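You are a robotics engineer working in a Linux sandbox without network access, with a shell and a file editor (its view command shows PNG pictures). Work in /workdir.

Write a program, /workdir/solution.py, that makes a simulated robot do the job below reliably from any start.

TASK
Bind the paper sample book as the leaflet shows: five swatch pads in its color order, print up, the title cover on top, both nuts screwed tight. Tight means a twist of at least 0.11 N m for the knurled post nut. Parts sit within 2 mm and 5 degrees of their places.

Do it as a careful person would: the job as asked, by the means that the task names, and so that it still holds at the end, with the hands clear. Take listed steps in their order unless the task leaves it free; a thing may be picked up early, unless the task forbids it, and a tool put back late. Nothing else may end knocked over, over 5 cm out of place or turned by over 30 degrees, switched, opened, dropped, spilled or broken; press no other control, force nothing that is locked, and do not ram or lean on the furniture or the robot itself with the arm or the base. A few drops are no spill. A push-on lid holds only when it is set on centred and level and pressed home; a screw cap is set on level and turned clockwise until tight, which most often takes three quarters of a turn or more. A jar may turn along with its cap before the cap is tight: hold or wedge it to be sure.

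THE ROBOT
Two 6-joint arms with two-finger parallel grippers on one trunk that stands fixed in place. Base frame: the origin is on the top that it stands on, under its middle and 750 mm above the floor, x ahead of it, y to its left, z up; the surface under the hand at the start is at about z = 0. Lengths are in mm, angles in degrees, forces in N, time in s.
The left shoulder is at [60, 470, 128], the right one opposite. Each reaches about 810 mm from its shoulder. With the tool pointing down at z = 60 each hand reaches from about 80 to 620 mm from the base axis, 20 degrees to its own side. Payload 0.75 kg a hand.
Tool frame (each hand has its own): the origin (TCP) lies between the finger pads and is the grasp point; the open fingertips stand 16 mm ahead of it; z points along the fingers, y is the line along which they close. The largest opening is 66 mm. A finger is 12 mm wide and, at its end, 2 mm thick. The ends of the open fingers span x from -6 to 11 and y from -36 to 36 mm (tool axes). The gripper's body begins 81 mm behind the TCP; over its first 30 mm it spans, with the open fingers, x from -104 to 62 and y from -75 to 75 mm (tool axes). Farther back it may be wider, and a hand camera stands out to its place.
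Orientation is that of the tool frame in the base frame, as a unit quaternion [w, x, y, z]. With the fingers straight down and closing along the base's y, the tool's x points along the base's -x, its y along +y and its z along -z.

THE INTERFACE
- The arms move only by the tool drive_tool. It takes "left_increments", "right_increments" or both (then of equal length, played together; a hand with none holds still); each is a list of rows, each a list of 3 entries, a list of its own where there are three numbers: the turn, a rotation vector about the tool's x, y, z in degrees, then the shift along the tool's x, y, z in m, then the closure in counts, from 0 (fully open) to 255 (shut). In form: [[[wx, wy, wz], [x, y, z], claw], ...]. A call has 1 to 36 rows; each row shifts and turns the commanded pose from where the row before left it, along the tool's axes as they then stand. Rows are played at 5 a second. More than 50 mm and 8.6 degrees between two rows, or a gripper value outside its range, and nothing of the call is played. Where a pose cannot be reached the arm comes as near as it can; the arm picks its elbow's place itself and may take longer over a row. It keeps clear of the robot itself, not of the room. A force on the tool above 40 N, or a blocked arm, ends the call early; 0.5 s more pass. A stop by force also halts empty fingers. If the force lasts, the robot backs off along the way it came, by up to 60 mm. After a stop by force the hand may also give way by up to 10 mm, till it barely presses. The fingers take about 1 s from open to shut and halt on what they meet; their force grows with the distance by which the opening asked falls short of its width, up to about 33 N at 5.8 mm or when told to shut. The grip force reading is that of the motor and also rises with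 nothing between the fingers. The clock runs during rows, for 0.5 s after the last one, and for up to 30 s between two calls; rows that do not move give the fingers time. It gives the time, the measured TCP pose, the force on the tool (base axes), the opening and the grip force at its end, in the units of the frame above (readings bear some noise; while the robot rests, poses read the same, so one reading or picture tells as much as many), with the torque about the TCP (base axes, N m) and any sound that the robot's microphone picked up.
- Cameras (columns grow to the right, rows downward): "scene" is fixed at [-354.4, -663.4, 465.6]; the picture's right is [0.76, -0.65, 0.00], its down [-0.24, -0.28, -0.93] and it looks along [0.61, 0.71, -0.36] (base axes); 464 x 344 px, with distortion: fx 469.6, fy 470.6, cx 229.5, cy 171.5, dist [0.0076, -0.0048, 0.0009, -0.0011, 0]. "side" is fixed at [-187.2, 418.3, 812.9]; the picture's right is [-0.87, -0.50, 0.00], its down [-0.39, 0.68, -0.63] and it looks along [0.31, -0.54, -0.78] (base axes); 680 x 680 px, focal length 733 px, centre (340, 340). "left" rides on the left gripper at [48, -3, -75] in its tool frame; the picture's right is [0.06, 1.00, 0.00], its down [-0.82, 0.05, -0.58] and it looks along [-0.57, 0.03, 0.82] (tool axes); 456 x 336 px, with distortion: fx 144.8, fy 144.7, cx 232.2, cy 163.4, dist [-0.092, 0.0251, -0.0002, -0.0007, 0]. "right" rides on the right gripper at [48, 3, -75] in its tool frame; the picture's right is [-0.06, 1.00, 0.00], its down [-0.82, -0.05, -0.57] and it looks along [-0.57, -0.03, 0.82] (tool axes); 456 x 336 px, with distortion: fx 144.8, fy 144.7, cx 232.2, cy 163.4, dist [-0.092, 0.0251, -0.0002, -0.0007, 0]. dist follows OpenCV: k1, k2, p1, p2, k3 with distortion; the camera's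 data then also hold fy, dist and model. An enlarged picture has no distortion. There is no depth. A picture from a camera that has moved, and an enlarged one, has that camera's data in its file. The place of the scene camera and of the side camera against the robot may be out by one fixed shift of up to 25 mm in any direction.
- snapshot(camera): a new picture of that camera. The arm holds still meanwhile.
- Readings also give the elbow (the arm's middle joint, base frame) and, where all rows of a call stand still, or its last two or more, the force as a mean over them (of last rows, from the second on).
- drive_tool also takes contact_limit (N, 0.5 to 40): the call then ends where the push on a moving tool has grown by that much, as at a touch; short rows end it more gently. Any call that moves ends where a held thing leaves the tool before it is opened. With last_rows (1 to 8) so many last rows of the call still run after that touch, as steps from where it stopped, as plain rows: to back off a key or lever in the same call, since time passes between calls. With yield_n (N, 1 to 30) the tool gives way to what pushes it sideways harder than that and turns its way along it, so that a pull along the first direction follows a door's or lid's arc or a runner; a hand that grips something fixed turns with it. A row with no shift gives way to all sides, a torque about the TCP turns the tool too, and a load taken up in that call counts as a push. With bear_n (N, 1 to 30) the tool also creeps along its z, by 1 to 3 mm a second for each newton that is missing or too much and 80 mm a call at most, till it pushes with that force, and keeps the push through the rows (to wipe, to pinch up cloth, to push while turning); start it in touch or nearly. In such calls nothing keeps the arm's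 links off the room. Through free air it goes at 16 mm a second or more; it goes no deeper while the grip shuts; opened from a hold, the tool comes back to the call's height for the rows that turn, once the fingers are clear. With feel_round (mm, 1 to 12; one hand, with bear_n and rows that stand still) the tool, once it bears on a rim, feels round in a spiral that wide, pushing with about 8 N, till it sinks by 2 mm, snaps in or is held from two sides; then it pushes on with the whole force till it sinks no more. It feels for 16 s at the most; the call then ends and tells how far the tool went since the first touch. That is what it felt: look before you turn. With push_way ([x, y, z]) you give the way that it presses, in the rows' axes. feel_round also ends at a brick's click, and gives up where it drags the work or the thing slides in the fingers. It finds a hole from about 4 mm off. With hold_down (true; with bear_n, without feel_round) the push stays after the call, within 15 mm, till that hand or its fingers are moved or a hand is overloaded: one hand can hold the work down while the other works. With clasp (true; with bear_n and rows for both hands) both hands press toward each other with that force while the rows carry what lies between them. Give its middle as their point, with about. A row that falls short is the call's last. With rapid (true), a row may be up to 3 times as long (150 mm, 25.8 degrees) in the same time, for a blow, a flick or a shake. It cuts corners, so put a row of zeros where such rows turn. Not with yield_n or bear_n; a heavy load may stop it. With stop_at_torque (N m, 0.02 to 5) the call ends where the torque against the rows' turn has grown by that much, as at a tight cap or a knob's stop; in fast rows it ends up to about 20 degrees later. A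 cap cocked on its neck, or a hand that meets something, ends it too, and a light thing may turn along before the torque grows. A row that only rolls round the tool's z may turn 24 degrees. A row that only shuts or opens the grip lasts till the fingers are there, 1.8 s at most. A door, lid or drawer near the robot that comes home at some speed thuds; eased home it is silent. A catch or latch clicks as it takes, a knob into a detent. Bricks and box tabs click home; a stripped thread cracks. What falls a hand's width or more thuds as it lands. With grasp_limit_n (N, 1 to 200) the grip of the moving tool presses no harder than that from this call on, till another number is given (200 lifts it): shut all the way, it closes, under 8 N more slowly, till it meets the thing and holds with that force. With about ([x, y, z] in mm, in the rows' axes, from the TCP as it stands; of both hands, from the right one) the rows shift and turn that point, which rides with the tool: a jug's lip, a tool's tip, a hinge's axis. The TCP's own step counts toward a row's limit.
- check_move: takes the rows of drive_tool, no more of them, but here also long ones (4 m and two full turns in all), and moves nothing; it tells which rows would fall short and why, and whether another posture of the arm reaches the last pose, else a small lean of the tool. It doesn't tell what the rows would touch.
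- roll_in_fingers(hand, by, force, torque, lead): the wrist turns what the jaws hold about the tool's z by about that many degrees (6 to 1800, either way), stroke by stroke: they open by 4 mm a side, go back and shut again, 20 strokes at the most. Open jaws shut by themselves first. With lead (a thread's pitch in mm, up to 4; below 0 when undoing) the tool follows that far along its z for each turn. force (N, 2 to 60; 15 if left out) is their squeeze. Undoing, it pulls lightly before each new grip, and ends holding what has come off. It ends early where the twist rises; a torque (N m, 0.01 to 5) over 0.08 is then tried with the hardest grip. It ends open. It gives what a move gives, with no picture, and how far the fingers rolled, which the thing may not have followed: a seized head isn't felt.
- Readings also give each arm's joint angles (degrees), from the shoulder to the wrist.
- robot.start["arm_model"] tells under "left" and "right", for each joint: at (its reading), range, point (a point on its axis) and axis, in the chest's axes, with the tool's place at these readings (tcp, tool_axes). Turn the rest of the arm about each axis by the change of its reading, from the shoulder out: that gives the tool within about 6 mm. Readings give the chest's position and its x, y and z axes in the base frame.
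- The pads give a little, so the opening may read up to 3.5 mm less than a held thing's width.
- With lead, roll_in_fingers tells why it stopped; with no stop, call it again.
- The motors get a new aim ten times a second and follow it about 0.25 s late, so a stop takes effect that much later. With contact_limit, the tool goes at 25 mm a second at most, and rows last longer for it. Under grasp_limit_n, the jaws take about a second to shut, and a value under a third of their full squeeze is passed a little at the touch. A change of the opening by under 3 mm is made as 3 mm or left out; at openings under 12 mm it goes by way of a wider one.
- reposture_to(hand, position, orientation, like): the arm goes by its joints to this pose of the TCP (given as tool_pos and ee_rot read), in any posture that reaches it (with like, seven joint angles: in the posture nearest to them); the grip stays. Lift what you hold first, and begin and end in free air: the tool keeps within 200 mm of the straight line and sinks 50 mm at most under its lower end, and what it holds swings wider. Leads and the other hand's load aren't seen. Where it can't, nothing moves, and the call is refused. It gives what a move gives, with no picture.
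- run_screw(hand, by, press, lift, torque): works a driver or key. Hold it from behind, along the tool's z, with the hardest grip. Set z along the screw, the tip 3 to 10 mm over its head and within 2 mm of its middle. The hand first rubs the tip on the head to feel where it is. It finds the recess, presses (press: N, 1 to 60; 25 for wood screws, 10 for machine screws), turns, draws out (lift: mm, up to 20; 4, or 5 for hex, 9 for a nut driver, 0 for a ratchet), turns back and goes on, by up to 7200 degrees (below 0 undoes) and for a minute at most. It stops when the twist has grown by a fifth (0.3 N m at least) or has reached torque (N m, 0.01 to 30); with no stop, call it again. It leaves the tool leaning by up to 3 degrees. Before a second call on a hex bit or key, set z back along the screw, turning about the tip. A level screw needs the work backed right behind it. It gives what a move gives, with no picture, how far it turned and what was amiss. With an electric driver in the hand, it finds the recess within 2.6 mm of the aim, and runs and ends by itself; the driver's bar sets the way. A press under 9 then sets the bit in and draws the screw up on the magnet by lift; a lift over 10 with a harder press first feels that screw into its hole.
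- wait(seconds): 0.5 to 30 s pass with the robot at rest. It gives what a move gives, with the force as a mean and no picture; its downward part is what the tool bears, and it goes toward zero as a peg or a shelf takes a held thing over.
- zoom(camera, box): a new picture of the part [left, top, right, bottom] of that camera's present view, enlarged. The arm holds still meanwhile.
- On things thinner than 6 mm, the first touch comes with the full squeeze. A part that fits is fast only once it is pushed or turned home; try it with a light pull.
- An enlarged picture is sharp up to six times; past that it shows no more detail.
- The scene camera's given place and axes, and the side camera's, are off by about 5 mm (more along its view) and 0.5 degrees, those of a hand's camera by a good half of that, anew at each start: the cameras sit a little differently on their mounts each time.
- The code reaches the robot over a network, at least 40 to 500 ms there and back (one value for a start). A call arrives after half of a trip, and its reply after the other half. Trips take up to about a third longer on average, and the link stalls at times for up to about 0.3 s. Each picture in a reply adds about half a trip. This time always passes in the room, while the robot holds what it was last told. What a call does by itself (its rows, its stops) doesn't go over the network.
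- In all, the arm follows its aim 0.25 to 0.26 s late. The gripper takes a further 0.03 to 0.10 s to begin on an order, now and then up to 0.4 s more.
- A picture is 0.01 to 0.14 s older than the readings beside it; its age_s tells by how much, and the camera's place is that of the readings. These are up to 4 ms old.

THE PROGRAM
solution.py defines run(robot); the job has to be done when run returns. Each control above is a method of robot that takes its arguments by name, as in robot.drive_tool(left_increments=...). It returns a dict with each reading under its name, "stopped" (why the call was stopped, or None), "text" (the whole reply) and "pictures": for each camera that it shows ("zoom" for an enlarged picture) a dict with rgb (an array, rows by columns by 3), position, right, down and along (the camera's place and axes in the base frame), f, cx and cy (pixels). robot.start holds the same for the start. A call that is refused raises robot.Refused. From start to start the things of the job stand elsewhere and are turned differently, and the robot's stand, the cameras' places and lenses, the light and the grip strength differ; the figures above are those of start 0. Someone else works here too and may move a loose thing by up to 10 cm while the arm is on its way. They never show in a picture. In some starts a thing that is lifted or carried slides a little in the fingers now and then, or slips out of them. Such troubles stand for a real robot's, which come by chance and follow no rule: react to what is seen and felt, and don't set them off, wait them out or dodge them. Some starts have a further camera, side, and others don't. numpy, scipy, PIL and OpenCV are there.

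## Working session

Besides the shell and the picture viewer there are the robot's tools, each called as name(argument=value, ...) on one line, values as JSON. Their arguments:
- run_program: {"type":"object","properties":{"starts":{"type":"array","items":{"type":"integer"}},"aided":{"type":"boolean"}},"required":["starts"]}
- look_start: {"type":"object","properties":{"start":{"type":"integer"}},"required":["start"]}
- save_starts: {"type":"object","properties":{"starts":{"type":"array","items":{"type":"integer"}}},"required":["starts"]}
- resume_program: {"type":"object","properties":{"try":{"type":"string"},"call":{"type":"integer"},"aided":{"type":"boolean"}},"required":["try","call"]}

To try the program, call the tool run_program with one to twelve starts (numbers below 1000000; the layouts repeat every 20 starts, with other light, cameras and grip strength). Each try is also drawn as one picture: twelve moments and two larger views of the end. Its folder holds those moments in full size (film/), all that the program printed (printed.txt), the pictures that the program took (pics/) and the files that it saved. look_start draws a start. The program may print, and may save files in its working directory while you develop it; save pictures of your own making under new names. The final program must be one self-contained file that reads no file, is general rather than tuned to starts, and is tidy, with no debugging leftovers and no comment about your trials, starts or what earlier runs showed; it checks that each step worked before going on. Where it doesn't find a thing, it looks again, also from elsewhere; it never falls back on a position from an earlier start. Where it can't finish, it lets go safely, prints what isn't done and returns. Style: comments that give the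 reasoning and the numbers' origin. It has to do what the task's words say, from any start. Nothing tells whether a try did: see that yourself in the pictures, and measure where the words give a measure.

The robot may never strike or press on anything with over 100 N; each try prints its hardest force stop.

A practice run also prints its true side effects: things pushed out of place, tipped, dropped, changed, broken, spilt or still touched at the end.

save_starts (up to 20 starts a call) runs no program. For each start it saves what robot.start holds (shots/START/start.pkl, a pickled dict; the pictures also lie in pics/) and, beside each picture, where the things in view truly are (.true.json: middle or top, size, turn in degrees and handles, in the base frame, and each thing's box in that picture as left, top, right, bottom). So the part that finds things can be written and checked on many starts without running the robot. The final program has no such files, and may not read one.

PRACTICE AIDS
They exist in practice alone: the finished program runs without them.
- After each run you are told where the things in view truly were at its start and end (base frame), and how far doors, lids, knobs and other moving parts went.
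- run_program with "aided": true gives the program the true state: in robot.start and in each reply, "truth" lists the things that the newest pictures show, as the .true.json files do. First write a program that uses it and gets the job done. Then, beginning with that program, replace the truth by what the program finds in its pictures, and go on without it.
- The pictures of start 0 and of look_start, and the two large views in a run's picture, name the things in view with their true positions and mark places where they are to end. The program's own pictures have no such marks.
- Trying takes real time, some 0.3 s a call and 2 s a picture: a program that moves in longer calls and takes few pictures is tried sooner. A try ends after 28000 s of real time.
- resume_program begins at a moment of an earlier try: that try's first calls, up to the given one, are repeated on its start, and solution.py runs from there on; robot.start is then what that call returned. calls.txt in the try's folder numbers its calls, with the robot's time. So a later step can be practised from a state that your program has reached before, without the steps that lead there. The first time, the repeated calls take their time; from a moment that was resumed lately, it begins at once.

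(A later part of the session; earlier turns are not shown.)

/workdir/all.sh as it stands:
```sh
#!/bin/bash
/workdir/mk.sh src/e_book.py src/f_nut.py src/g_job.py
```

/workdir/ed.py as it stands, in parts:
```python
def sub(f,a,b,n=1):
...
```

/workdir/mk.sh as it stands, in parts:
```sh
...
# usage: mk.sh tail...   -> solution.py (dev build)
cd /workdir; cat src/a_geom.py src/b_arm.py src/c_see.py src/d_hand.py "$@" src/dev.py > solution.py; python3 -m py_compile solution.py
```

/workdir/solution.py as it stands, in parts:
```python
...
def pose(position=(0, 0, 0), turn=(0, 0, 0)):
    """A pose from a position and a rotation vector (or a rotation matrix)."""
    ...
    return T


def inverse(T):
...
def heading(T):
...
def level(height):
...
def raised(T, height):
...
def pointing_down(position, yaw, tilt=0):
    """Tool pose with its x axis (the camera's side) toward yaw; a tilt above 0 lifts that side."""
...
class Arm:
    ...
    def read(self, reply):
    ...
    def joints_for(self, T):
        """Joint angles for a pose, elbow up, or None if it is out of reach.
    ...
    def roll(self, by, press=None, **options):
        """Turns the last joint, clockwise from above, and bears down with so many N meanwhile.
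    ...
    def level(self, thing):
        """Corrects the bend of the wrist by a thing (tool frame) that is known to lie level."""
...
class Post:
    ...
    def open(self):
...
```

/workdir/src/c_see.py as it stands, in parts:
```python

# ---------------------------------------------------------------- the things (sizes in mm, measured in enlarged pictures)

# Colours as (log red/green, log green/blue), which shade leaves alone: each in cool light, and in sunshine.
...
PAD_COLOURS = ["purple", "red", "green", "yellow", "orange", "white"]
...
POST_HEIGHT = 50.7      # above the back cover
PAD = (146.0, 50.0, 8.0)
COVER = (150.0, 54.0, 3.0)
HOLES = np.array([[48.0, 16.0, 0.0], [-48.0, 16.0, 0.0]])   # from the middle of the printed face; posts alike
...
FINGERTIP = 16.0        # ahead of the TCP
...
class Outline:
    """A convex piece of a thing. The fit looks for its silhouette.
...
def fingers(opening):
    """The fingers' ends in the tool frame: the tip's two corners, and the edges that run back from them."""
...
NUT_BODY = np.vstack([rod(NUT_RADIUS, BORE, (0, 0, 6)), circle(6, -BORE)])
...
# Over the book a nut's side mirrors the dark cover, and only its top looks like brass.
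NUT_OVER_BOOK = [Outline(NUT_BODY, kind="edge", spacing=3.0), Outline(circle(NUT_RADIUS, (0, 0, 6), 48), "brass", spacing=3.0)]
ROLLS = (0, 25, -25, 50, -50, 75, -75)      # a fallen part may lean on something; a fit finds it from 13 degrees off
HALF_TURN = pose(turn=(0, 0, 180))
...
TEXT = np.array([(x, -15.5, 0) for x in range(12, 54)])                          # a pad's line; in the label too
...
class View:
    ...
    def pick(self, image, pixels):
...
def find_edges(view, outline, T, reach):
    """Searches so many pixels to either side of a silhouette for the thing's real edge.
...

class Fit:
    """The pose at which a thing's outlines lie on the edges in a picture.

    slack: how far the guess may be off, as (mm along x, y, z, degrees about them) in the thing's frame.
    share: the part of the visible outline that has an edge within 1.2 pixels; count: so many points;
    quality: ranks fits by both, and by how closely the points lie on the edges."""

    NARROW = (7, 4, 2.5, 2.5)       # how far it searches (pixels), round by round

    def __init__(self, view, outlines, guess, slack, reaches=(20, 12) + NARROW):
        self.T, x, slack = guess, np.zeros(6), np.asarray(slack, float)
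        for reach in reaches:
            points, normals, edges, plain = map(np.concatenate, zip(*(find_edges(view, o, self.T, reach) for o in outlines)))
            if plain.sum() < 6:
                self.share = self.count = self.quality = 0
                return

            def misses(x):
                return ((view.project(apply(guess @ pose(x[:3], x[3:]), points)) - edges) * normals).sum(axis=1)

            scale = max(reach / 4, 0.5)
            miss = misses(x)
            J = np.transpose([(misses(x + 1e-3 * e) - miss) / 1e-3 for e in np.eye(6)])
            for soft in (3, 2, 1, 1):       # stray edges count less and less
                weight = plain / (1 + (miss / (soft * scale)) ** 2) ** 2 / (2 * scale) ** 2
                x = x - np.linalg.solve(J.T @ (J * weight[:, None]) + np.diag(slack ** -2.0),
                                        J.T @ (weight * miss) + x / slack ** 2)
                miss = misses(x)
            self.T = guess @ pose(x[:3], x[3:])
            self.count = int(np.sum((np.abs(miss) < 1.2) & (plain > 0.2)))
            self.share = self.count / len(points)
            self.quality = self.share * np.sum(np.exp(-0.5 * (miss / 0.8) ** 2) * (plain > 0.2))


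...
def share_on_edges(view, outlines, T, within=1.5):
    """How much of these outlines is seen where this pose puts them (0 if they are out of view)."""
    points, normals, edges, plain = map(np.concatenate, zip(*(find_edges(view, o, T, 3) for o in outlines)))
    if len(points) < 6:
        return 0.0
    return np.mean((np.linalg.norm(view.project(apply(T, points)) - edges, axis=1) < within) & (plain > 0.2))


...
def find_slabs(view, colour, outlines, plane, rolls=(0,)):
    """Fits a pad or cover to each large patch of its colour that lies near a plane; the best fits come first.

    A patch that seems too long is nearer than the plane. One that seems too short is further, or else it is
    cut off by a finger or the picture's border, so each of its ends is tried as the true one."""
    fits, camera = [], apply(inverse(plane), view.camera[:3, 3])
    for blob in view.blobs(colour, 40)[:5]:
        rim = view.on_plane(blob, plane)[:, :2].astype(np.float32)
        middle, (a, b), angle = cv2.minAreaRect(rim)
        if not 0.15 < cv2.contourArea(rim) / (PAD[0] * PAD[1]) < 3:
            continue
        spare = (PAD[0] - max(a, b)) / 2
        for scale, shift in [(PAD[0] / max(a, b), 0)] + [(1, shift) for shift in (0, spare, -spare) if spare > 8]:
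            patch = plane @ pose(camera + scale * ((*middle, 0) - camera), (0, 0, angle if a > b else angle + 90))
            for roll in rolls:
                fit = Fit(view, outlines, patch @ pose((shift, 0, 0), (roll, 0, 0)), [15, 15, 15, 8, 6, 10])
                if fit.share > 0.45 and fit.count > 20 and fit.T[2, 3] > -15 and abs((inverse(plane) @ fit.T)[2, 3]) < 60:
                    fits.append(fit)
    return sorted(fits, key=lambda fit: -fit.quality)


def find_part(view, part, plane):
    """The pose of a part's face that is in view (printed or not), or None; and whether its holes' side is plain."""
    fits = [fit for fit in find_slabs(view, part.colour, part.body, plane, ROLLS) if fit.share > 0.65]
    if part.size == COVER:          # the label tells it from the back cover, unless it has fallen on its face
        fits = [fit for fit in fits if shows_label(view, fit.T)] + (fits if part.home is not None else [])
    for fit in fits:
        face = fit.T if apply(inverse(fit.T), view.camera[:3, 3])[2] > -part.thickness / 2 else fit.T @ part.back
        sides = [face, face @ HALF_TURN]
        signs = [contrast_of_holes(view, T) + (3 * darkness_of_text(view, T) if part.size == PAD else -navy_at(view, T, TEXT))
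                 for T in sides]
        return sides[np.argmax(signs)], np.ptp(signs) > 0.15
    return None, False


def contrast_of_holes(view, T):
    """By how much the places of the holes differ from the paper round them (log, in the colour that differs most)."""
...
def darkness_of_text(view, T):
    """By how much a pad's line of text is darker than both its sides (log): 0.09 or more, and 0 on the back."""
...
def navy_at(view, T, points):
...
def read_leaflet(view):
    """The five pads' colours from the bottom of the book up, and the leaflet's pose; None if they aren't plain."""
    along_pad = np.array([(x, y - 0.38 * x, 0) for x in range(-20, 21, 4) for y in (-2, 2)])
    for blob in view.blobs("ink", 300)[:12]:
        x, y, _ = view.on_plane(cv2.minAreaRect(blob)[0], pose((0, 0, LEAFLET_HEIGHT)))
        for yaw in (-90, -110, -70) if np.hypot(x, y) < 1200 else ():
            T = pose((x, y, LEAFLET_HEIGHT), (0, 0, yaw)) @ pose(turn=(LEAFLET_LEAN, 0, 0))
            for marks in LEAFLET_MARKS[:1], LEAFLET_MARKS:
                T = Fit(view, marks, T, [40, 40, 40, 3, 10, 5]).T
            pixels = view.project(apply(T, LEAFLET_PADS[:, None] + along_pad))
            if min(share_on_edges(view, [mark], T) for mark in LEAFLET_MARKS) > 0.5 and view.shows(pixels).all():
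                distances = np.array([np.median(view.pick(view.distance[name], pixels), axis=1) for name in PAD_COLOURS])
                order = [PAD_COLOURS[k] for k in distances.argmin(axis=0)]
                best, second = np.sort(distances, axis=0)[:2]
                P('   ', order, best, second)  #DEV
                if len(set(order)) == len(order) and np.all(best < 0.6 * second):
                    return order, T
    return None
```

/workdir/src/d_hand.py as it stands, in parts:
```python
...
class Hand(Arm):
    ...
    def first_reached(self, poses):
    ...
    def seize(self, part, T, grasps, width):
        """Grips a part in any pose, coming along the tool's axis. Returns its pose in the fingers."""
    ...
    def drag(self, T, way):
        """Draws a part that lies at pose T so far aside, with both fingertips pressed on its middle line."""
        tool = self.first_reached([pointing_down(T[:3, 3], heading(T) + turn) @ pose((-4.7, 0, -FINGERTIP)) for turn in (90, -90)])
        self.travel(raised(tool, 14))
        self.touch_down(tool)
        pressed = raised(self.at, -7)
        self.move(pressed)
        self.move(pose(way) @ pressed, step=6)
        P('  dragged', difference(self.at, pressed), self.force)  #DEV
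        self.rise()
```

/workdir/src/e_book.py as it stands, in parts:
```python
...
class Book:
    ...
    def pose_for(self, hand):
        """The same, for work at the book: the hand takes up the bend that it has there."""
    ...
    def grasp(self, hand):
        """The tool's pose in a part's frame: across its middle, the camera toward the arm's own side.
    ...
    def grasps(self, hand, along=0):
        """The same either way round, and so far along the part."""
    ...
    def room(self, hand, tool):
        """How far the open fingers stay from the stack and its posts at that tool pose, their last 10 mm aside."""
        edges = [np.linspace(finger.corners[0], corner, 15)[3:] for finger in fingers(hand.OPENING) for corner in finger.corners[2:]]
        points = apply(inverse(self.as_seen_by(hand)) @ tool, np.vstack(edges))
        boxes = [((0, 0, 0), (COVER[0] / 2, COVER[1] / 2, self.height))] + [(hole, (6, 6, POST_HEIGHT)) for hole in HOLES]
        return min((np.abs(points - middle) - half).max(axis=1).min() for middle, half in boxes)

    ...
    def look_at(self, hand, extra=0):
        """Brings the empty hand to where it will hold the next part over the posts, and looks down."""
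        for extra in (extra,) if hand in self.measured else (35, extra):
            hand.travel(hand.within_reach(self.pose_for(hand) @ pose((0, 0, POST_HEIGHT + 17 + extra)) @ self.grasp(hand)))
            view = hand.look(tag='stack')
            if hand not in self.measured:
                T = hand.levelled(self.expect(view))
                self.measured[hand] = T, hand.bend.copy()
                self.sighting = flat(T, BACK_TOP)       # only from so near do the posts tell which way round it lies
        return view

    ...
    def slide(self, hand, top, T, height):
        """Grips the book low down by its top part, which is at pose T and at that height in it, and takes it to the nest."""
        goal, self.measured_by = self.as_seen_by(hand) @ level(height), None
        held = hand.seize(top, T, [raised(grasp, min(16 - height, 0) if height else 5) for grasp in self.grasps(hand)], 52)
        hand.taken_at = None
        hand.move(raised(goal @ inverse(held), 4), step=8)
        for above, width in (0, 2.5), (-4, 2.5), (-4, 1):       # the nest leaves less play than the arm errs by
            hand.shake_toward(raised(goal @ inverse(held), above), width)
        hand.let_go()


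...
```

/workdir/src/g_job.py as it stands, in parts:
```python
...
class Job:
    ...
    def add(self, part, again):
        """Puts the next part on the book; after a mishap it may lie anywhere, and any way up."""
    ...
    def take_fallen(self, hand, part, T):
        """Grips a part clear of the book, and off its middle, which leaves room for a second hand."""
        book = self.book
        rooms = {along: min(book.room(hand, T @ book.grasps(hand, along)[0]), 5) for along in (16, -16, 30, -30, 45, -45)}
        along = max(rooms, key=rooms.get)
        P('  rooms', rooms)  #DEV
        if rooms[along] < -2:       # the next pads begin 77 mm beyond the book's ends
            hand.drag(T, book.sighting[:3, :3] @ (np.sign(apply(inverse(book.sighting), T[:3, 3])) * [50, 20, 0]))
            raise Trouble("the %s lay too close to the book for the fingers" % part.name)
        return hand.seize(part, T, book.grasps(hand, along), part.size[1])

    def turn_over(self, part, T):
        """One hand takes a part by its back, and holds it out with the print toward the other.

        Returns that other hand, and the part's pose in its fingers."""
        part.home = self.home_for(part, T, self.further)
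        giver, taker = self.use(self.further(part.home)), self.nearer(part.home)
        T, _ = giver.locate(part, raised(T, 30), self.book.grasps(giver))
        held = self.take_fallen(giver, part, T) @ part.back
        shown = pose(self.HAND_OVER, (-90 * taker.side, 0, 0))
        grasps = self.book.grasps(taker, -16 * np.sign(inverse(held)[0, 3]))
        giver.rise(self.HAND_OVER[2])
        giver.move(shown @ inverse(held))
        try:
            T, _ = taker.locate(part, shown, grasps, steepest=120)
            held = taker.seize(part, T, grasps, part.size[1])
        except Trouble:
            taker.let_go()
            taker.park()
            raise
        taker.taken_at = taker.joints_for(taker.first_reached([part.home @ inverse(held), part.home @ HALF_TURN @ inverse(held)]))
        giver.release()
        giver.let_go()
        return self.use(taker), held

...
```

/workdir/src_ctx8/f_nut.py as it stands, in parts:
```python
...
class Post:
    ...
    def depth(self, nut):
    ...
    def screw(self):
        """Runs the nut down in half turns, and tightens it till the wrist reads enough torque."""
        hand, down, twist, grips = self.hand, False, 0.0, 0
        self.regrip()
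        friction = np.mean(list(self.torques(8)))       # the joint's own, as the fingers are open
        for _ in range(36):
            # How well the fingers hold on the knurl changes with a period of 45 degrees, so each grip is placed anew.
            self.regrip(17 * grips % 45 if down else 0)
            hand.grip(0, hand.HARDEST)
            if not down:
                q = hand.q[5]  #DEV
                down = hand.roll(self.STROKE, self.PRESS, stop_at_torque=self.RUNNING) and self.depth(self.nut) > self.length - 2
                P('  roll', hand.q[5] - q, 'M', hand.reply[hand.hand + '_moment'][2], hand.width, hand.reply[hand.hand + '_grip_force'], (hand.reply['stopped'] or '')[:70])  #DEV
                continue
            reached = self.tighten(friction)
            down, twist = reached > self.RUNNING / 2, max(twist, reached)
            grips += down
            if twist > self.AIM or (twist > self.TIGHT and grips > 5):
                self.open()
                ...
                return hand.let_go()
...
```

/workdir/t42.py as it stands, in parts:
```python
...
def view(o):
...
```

View /workdir/runs/046_start441/film.png

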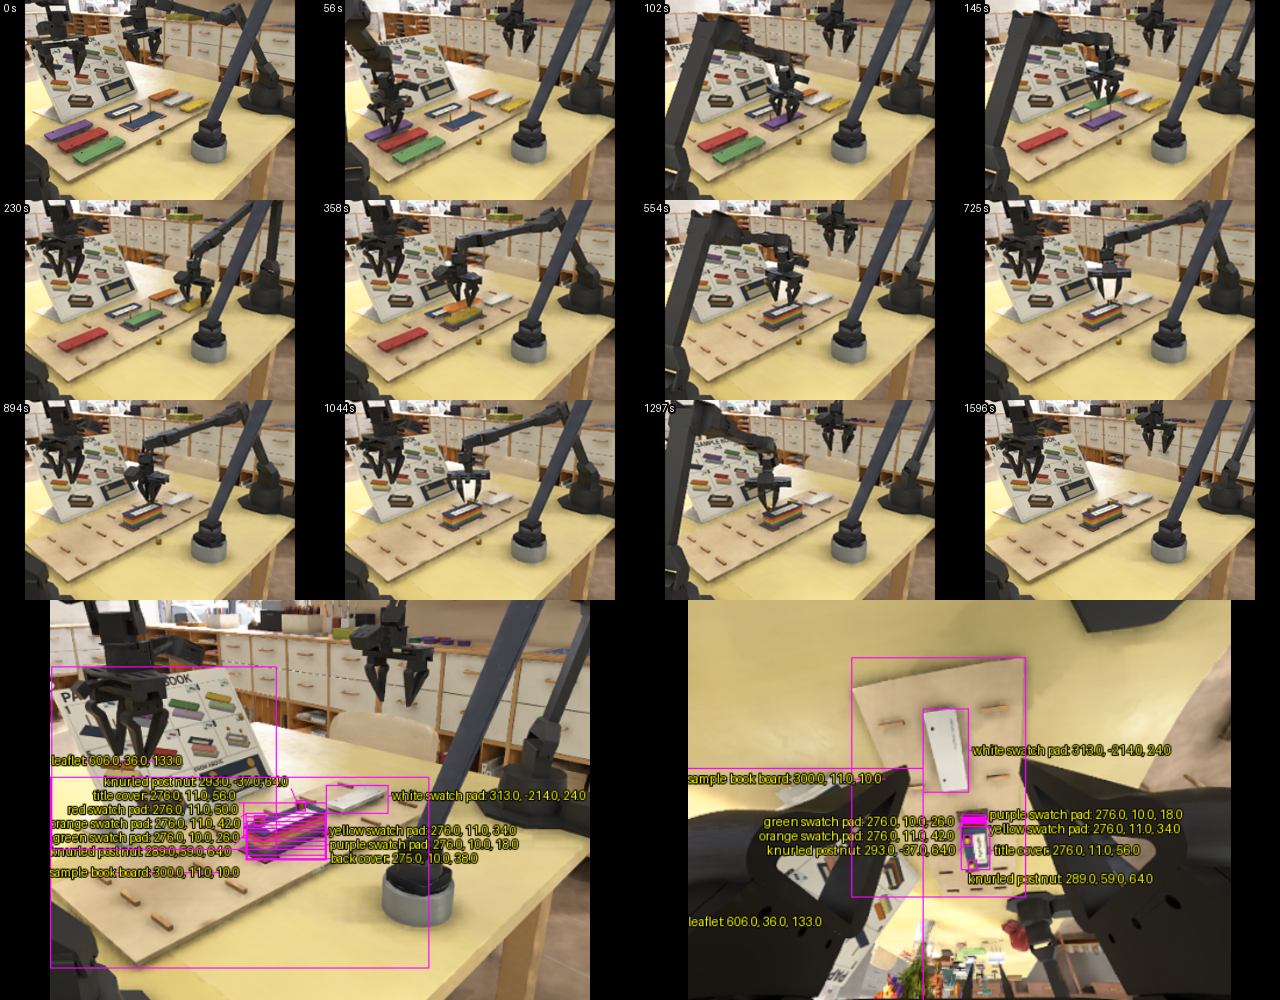

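```bash
cd /workdir; cp -r src src_046; python3 - <<'E'
from ed import *
sub('c_see.py','''# ---------------------------------------------------------------- the things (sizes in mm, measured in enlarged pictures)
''','''# ---------------------------------------------------------------- the things (mm; measured in enlarged pictures)
''')
sub('c_see.py','''NUT_OVER_BOOK = [Outline(NUT_BODY, kind="edge", spacing=3.0), Outline(''','''NUT_OVER_BOOK = [Outline(NUT_BODY, kind="edge", spacing=3.0),
                 Outline(''')
sub('c_see.py','''class Fit:
''','''def find_all_edges(view, outlines, T, reach):
    return map(np.concatenate, zip(*(find_edges(view, outline, T, reach) for outline in outlines)))


class Fit:
''')
sub('c_see.py','''map(np.concatenate, zip(*(find_edges(view, o, self.T, reach) for o in outlines)))''','''find_all_edges(view, outlines, self.T, reach)''')
sub('c_see.py','''map(np.concatenate, zip(*(find_edges(view, o, T, 3) for o in outlines)))''','''find_all_edges(view, outlines, T, 3)''')
sub('c_see.py','''                if fit.share > 0.45 and fit.count > 20 and fit.T[2, 3] > -15 and abs((inverse(plane) @ fit.T)[2, 3]) < 60:
''','''                possible = fit.T[2, 3] > -15 and abs((inverse(plane) @ fit.T)[2, 3]) < 60
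                if possible and fit.share > 0.45 and fit.count > 20:
''')
sub('c_see.py','''        signs = [contrast_of_holes(view, T) + (3 * darkness_of_text(view, T) if part.size == PAD else -navy_at(view, T, TEXT))
                 for T in sides]
''','''        print_signs = [3 * darkness_of_text(view, T) if part.size == PAD else -navy_at(view, T, TEXT) for T in sides]
        signs = np.add(print_signs, [contrast_of_holes(view, T) for T in sides])
''')
sub('c_see.py','''distances = np.array([np.median(view.pick(view.distance[name], pixels), axis=1) for name in PAD_COLOURS])''',
 '''distances = np.median([view.pick(view.distance[name], pixels) for name in PAD_COLOURS], axis=2)''')
sub('d_hand.py','''        tool = self.first_reached([pointing_down(T[:3, 3], heading(T) + turn) @ pose((-4.7, 0, -FINGERTIP)) for turn in (90, -90)])
''','''        from_tips = pose((-4.7, 0, -FINGERTIP))
        tool = self.first_reached([pointing_down(T[:3, 3], heading(T) + turn) @ from_tips for turn in (90, -90)])
''')
sub('e_book.py','''        edges = [np.linspace(finger.corners[0], corner, 15)[3:] for finger in fingers(hand.OPENING) for corner in finger.corners[2:]]
''','''        edges = [np.linspace(finger.corners[0], corner, 15)[3:]
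                 for finger in fingers(hand.OPENING) for corner in finger.corners[2:]]
''')
sub('e_book.py','''        boxes = [((0, 0, 0), (COVER[0] / 2, COVER[1] / 2, self.height))] + [(hole, (6, 6, POST_HEIGHT)) for hole in HOLES]
''','''        boxes = [(hole, (6, 6, POST_HEIGHT)) for hole in HOLES] + [(0, (COVER[0] / 2, COVER[1] / 2, self.height))]
''')
sub('e_book.py','''self.pose_for(hand) @ pose((0, 0, POST_HEIGHT + 17 + extra)) @ self.grasp(hand)''','''self.pose_for(hand) @ level(POST_HEIGHT + 17 + extra) @ self.grasp(hand)''')
sub('e_book.py','''"""Grips the book low down by its top part, which is at pose T and at that height in it, and takes it to the nest."""''',
 '''"""Grips the book low down and takes it to the nest; its top part is at pose T, and at that height in it."""''')
sub('e_book.py','''        held = hand.seize(top, T, [raised(grasp, min(16 - height, 0) if height else 5) for grasp in self.grasps(hand)], 52)
''','''        lift = min(16 - height, 0) if height else 5     # the fingertips stay off the board
        held = hand.seize(top, T, [raised(grasp, lift) for grasp in self.grasps(hand)], (PAD[1] + COVER[1]) / 2)
''')
sub('f_nut.py','''                down = hand.roll(self.STROKE, self.PRESS, stop_at_torque=self.RUNNING) and self.depth(self.nut) > self.length - 2
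''','''                stopped = hand.roll(self.STROKE, self.PRESS, stop_at_torque=self.RUNNING)
                down = stopped and self.depth(self.nut) > self.length - 2
''')
sub('g_job.py','''        rooms = {along: min(book.room(hand, T @ book.grasps(hand, along)[0]), 5) for along in (16, -16, 30, -30, 45, -45)}
''','''        rooms = {along: min(book.room(hand, T @ book.grasps(hand, along)[0]), 5)
                 for along in (16, -16, 30, -30, 45, -45)}
''')
sub('g_job.py','''        taker.taken_at = taker.joints_for(taker.first_reached([part.home @ inverse(held), part.home @ HALF_TURN @ inverse(held)]))
''','''        at_home = taker.first_reached([home @ inverse(held) for home in (part.home, part.home @ HALF_TURN)])
        taker.taken_at = taker.joints_for(at_home)
''')
E
python3 final.py; python3 -m pyflakes solution.py 2>&1 | head; grep -n "look(\|look_closely(" solution.py | cut -c1-150; grep -n -i "truth\|open(\|pickle\|start [0-9]\|trial\| run " solution.py; sed -n '/^def run/,$p' solution.py; diff <(cat src/{head,a_geom,b_arm,c_see,d_hand,e_book,f_nut,g_job}.py | grep -v '#DEV') solution.py | grep '^<' | grep -v "look" 
```

```text
1731 lines; longest 120 ; over 120: 0
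python3.13: No module named pyflakes
823:    def look(self, box=NEAR):
840:    def look_closely(self, point):
847:        return self.look(np.round(np.r_[corner, corner + size / 6]).astype(int).tolist())
933:            view = self.look()
947:            nut = track_nut(self.look_closely(apply(self.at, guess[:3, 3])), self.at @ guess)
963:            view = self.look()
985:            fit = Fit(self.look(), part.body, T, [4, 4, 4, 2, 2, 3])     # someone may have moved it
996:        fit = best_fit(self.look(), part.body, T, [9, 9, 9, 4, 4, 4])      # the arm's errors change with its posture
1107:            view = hand.look()
1139:        view = hand.look_closely(apply(hand.at @ held, hole))
1248:    view = hand.look_closely(tip[:3, 3])
1281:        spots, nut = spotter(hand.look()), None
1286:            view = hand.look_closely(place)
1307:    seen = fit_nut(hand.look_closely(nut[:3, 3]), nut[:3, 3])
1334:        self.view = hand.look()
1338:        self.nut = track_nut(hand.look_closely(self.tip[:3, 3]), raised(self.tip, 1.5))
1390:        nut = track_nut(hand.look_closely(self.nut[:3, 3]), self.nut)
1468:            hand.gains = hand.look().white_balance()
1469:            self.survey.append(hand.look())
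1516:                    found = finder(hand.look())
5:its post, run down in half turns, and tightened till the wrist reads the task's twist. Every step is checked
414:    """The fingers' ends in the tool frame: the tip's two corners, and the edges that run back from them."""
643:    Gives the best shift, and from 0 to 1 how much of the outlines then lies on edges that run their way."""
1376:    def open(self):
1383:        self.open()
1437:                self.open()
def run(robot):
    job = Job(robot)
    try:
        job.do()
    except (Trouble, robot.Refused) as trouble:
        print("Giving up:", trouble)
    for hand in sorted(job.hands, key=lambda hand: hand is not job.hand):
        try:
            hand.let_go()
            hand.park()
        except (Trouble, robot.Refused) as trouble:
            print("The %s hand could not be parked: %s" % (hand.hand, trouble))
    print("Not done: " + ", ".join(job.to_do) if job.to_do else "The book is bound.")
< 
```

```bash
cd /workdir && wc -l solution.py && python3 -c "import ast;ast.parse(open('solution.py').read())" && grep -n -i "truth\|open(\|pickle\|trace" solution.py | head; cp solution.py solution_clean_ctx9.py; sed -n 1,80p solution.py
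```

```text
1731 solution.py
1376:    def open(self):
1383:        self.open()
1437:                self.open()
"""Binds the paper sample book: five swatch pads in the leaflet's order, the title cover, and two knurled nuts.

Everything is found with the hand cameras, by fitting the things' outlines to enlarged pictures. Each part is
gripped across its middle, measured again in the fingers, set on both posts and eased down. Each nut is set on
its post, run down in half turns, and tightened till the wrist reads the task's twist. Every step is checked
in a picture or a reading; after a mishap the thing is looked for anew and the step is done again.
"""

import cv2
import numpy as np
from scipy.optimize import least_squares
from scipy.spatial.transform import Rotation


# ---------------------------------------------------------------- poses (4 x 4 matrices; mm and degrees)

def pose(position=(0, 0, 0), turn=(0, 0, 0)):
    """A pose from a position and a rotation vector (or a rotation matrix)."""
    T = np.eye(4)
    T[:3, :3] = turn if np.ndim(turn) == 2 else Rotation.from_rotvec(turn, degrees=True).as_matrix()
    T[:3, 3] = position
    return T


def inverse(T):
    return pose(-T[:3, :3].T @ T[:3, 3], T[:3, :3].T)


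def apply(T, points):
    return np.asarray(points, float) @ T[:3, :3].T + T[:3, 3]


def turn_of(T):
    return Rotation.from_matrix(T[:3, :3]).as_rotvec(degrees=True)


def difference(A, B):
    """Shift and turn that lead from pose B to pose A, in the axes that both are given in."""
    return np.r_[A[:3, 3] - B[:3, 3], turn_of(A @ inverse(B))]


def heading(T):
    return np.degrees(np.arctan2(T[1, 0], T[0, 0]))


def lean(T):
    """Angle between a thing's z axis and the vertical."""
    return np.degrees(np.arccos(np.clip(T[2, 2], -1, 1)))


def level(height):
    return pose((0, 0, height))


def raised(T, height):
    return level(height) @ T


def backed(tool, way):
    return tool @ level(-way)


def flat(T, height):
    """A pose laid level at that height."""
    return pose((*T[:2, 3], height), (0, 0, heading(T)))


def pointing_down(position, yaw, tilt=0):
    """Tool pose with its x axis (the camera's side) toward yaw; a tilt above 0 lifts that side."""
    return pose(position, (0, 0, yaw)) @ pose(turn=(180, 0, 0)) @ pose(turn=(0, tilt, 0))


def unit(v):
    return v / np.linalg.norm(v, axis=-1, keepdims=True)


class Trouble(Exception):
    """A step did not work; the caller may try it another way."""
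```

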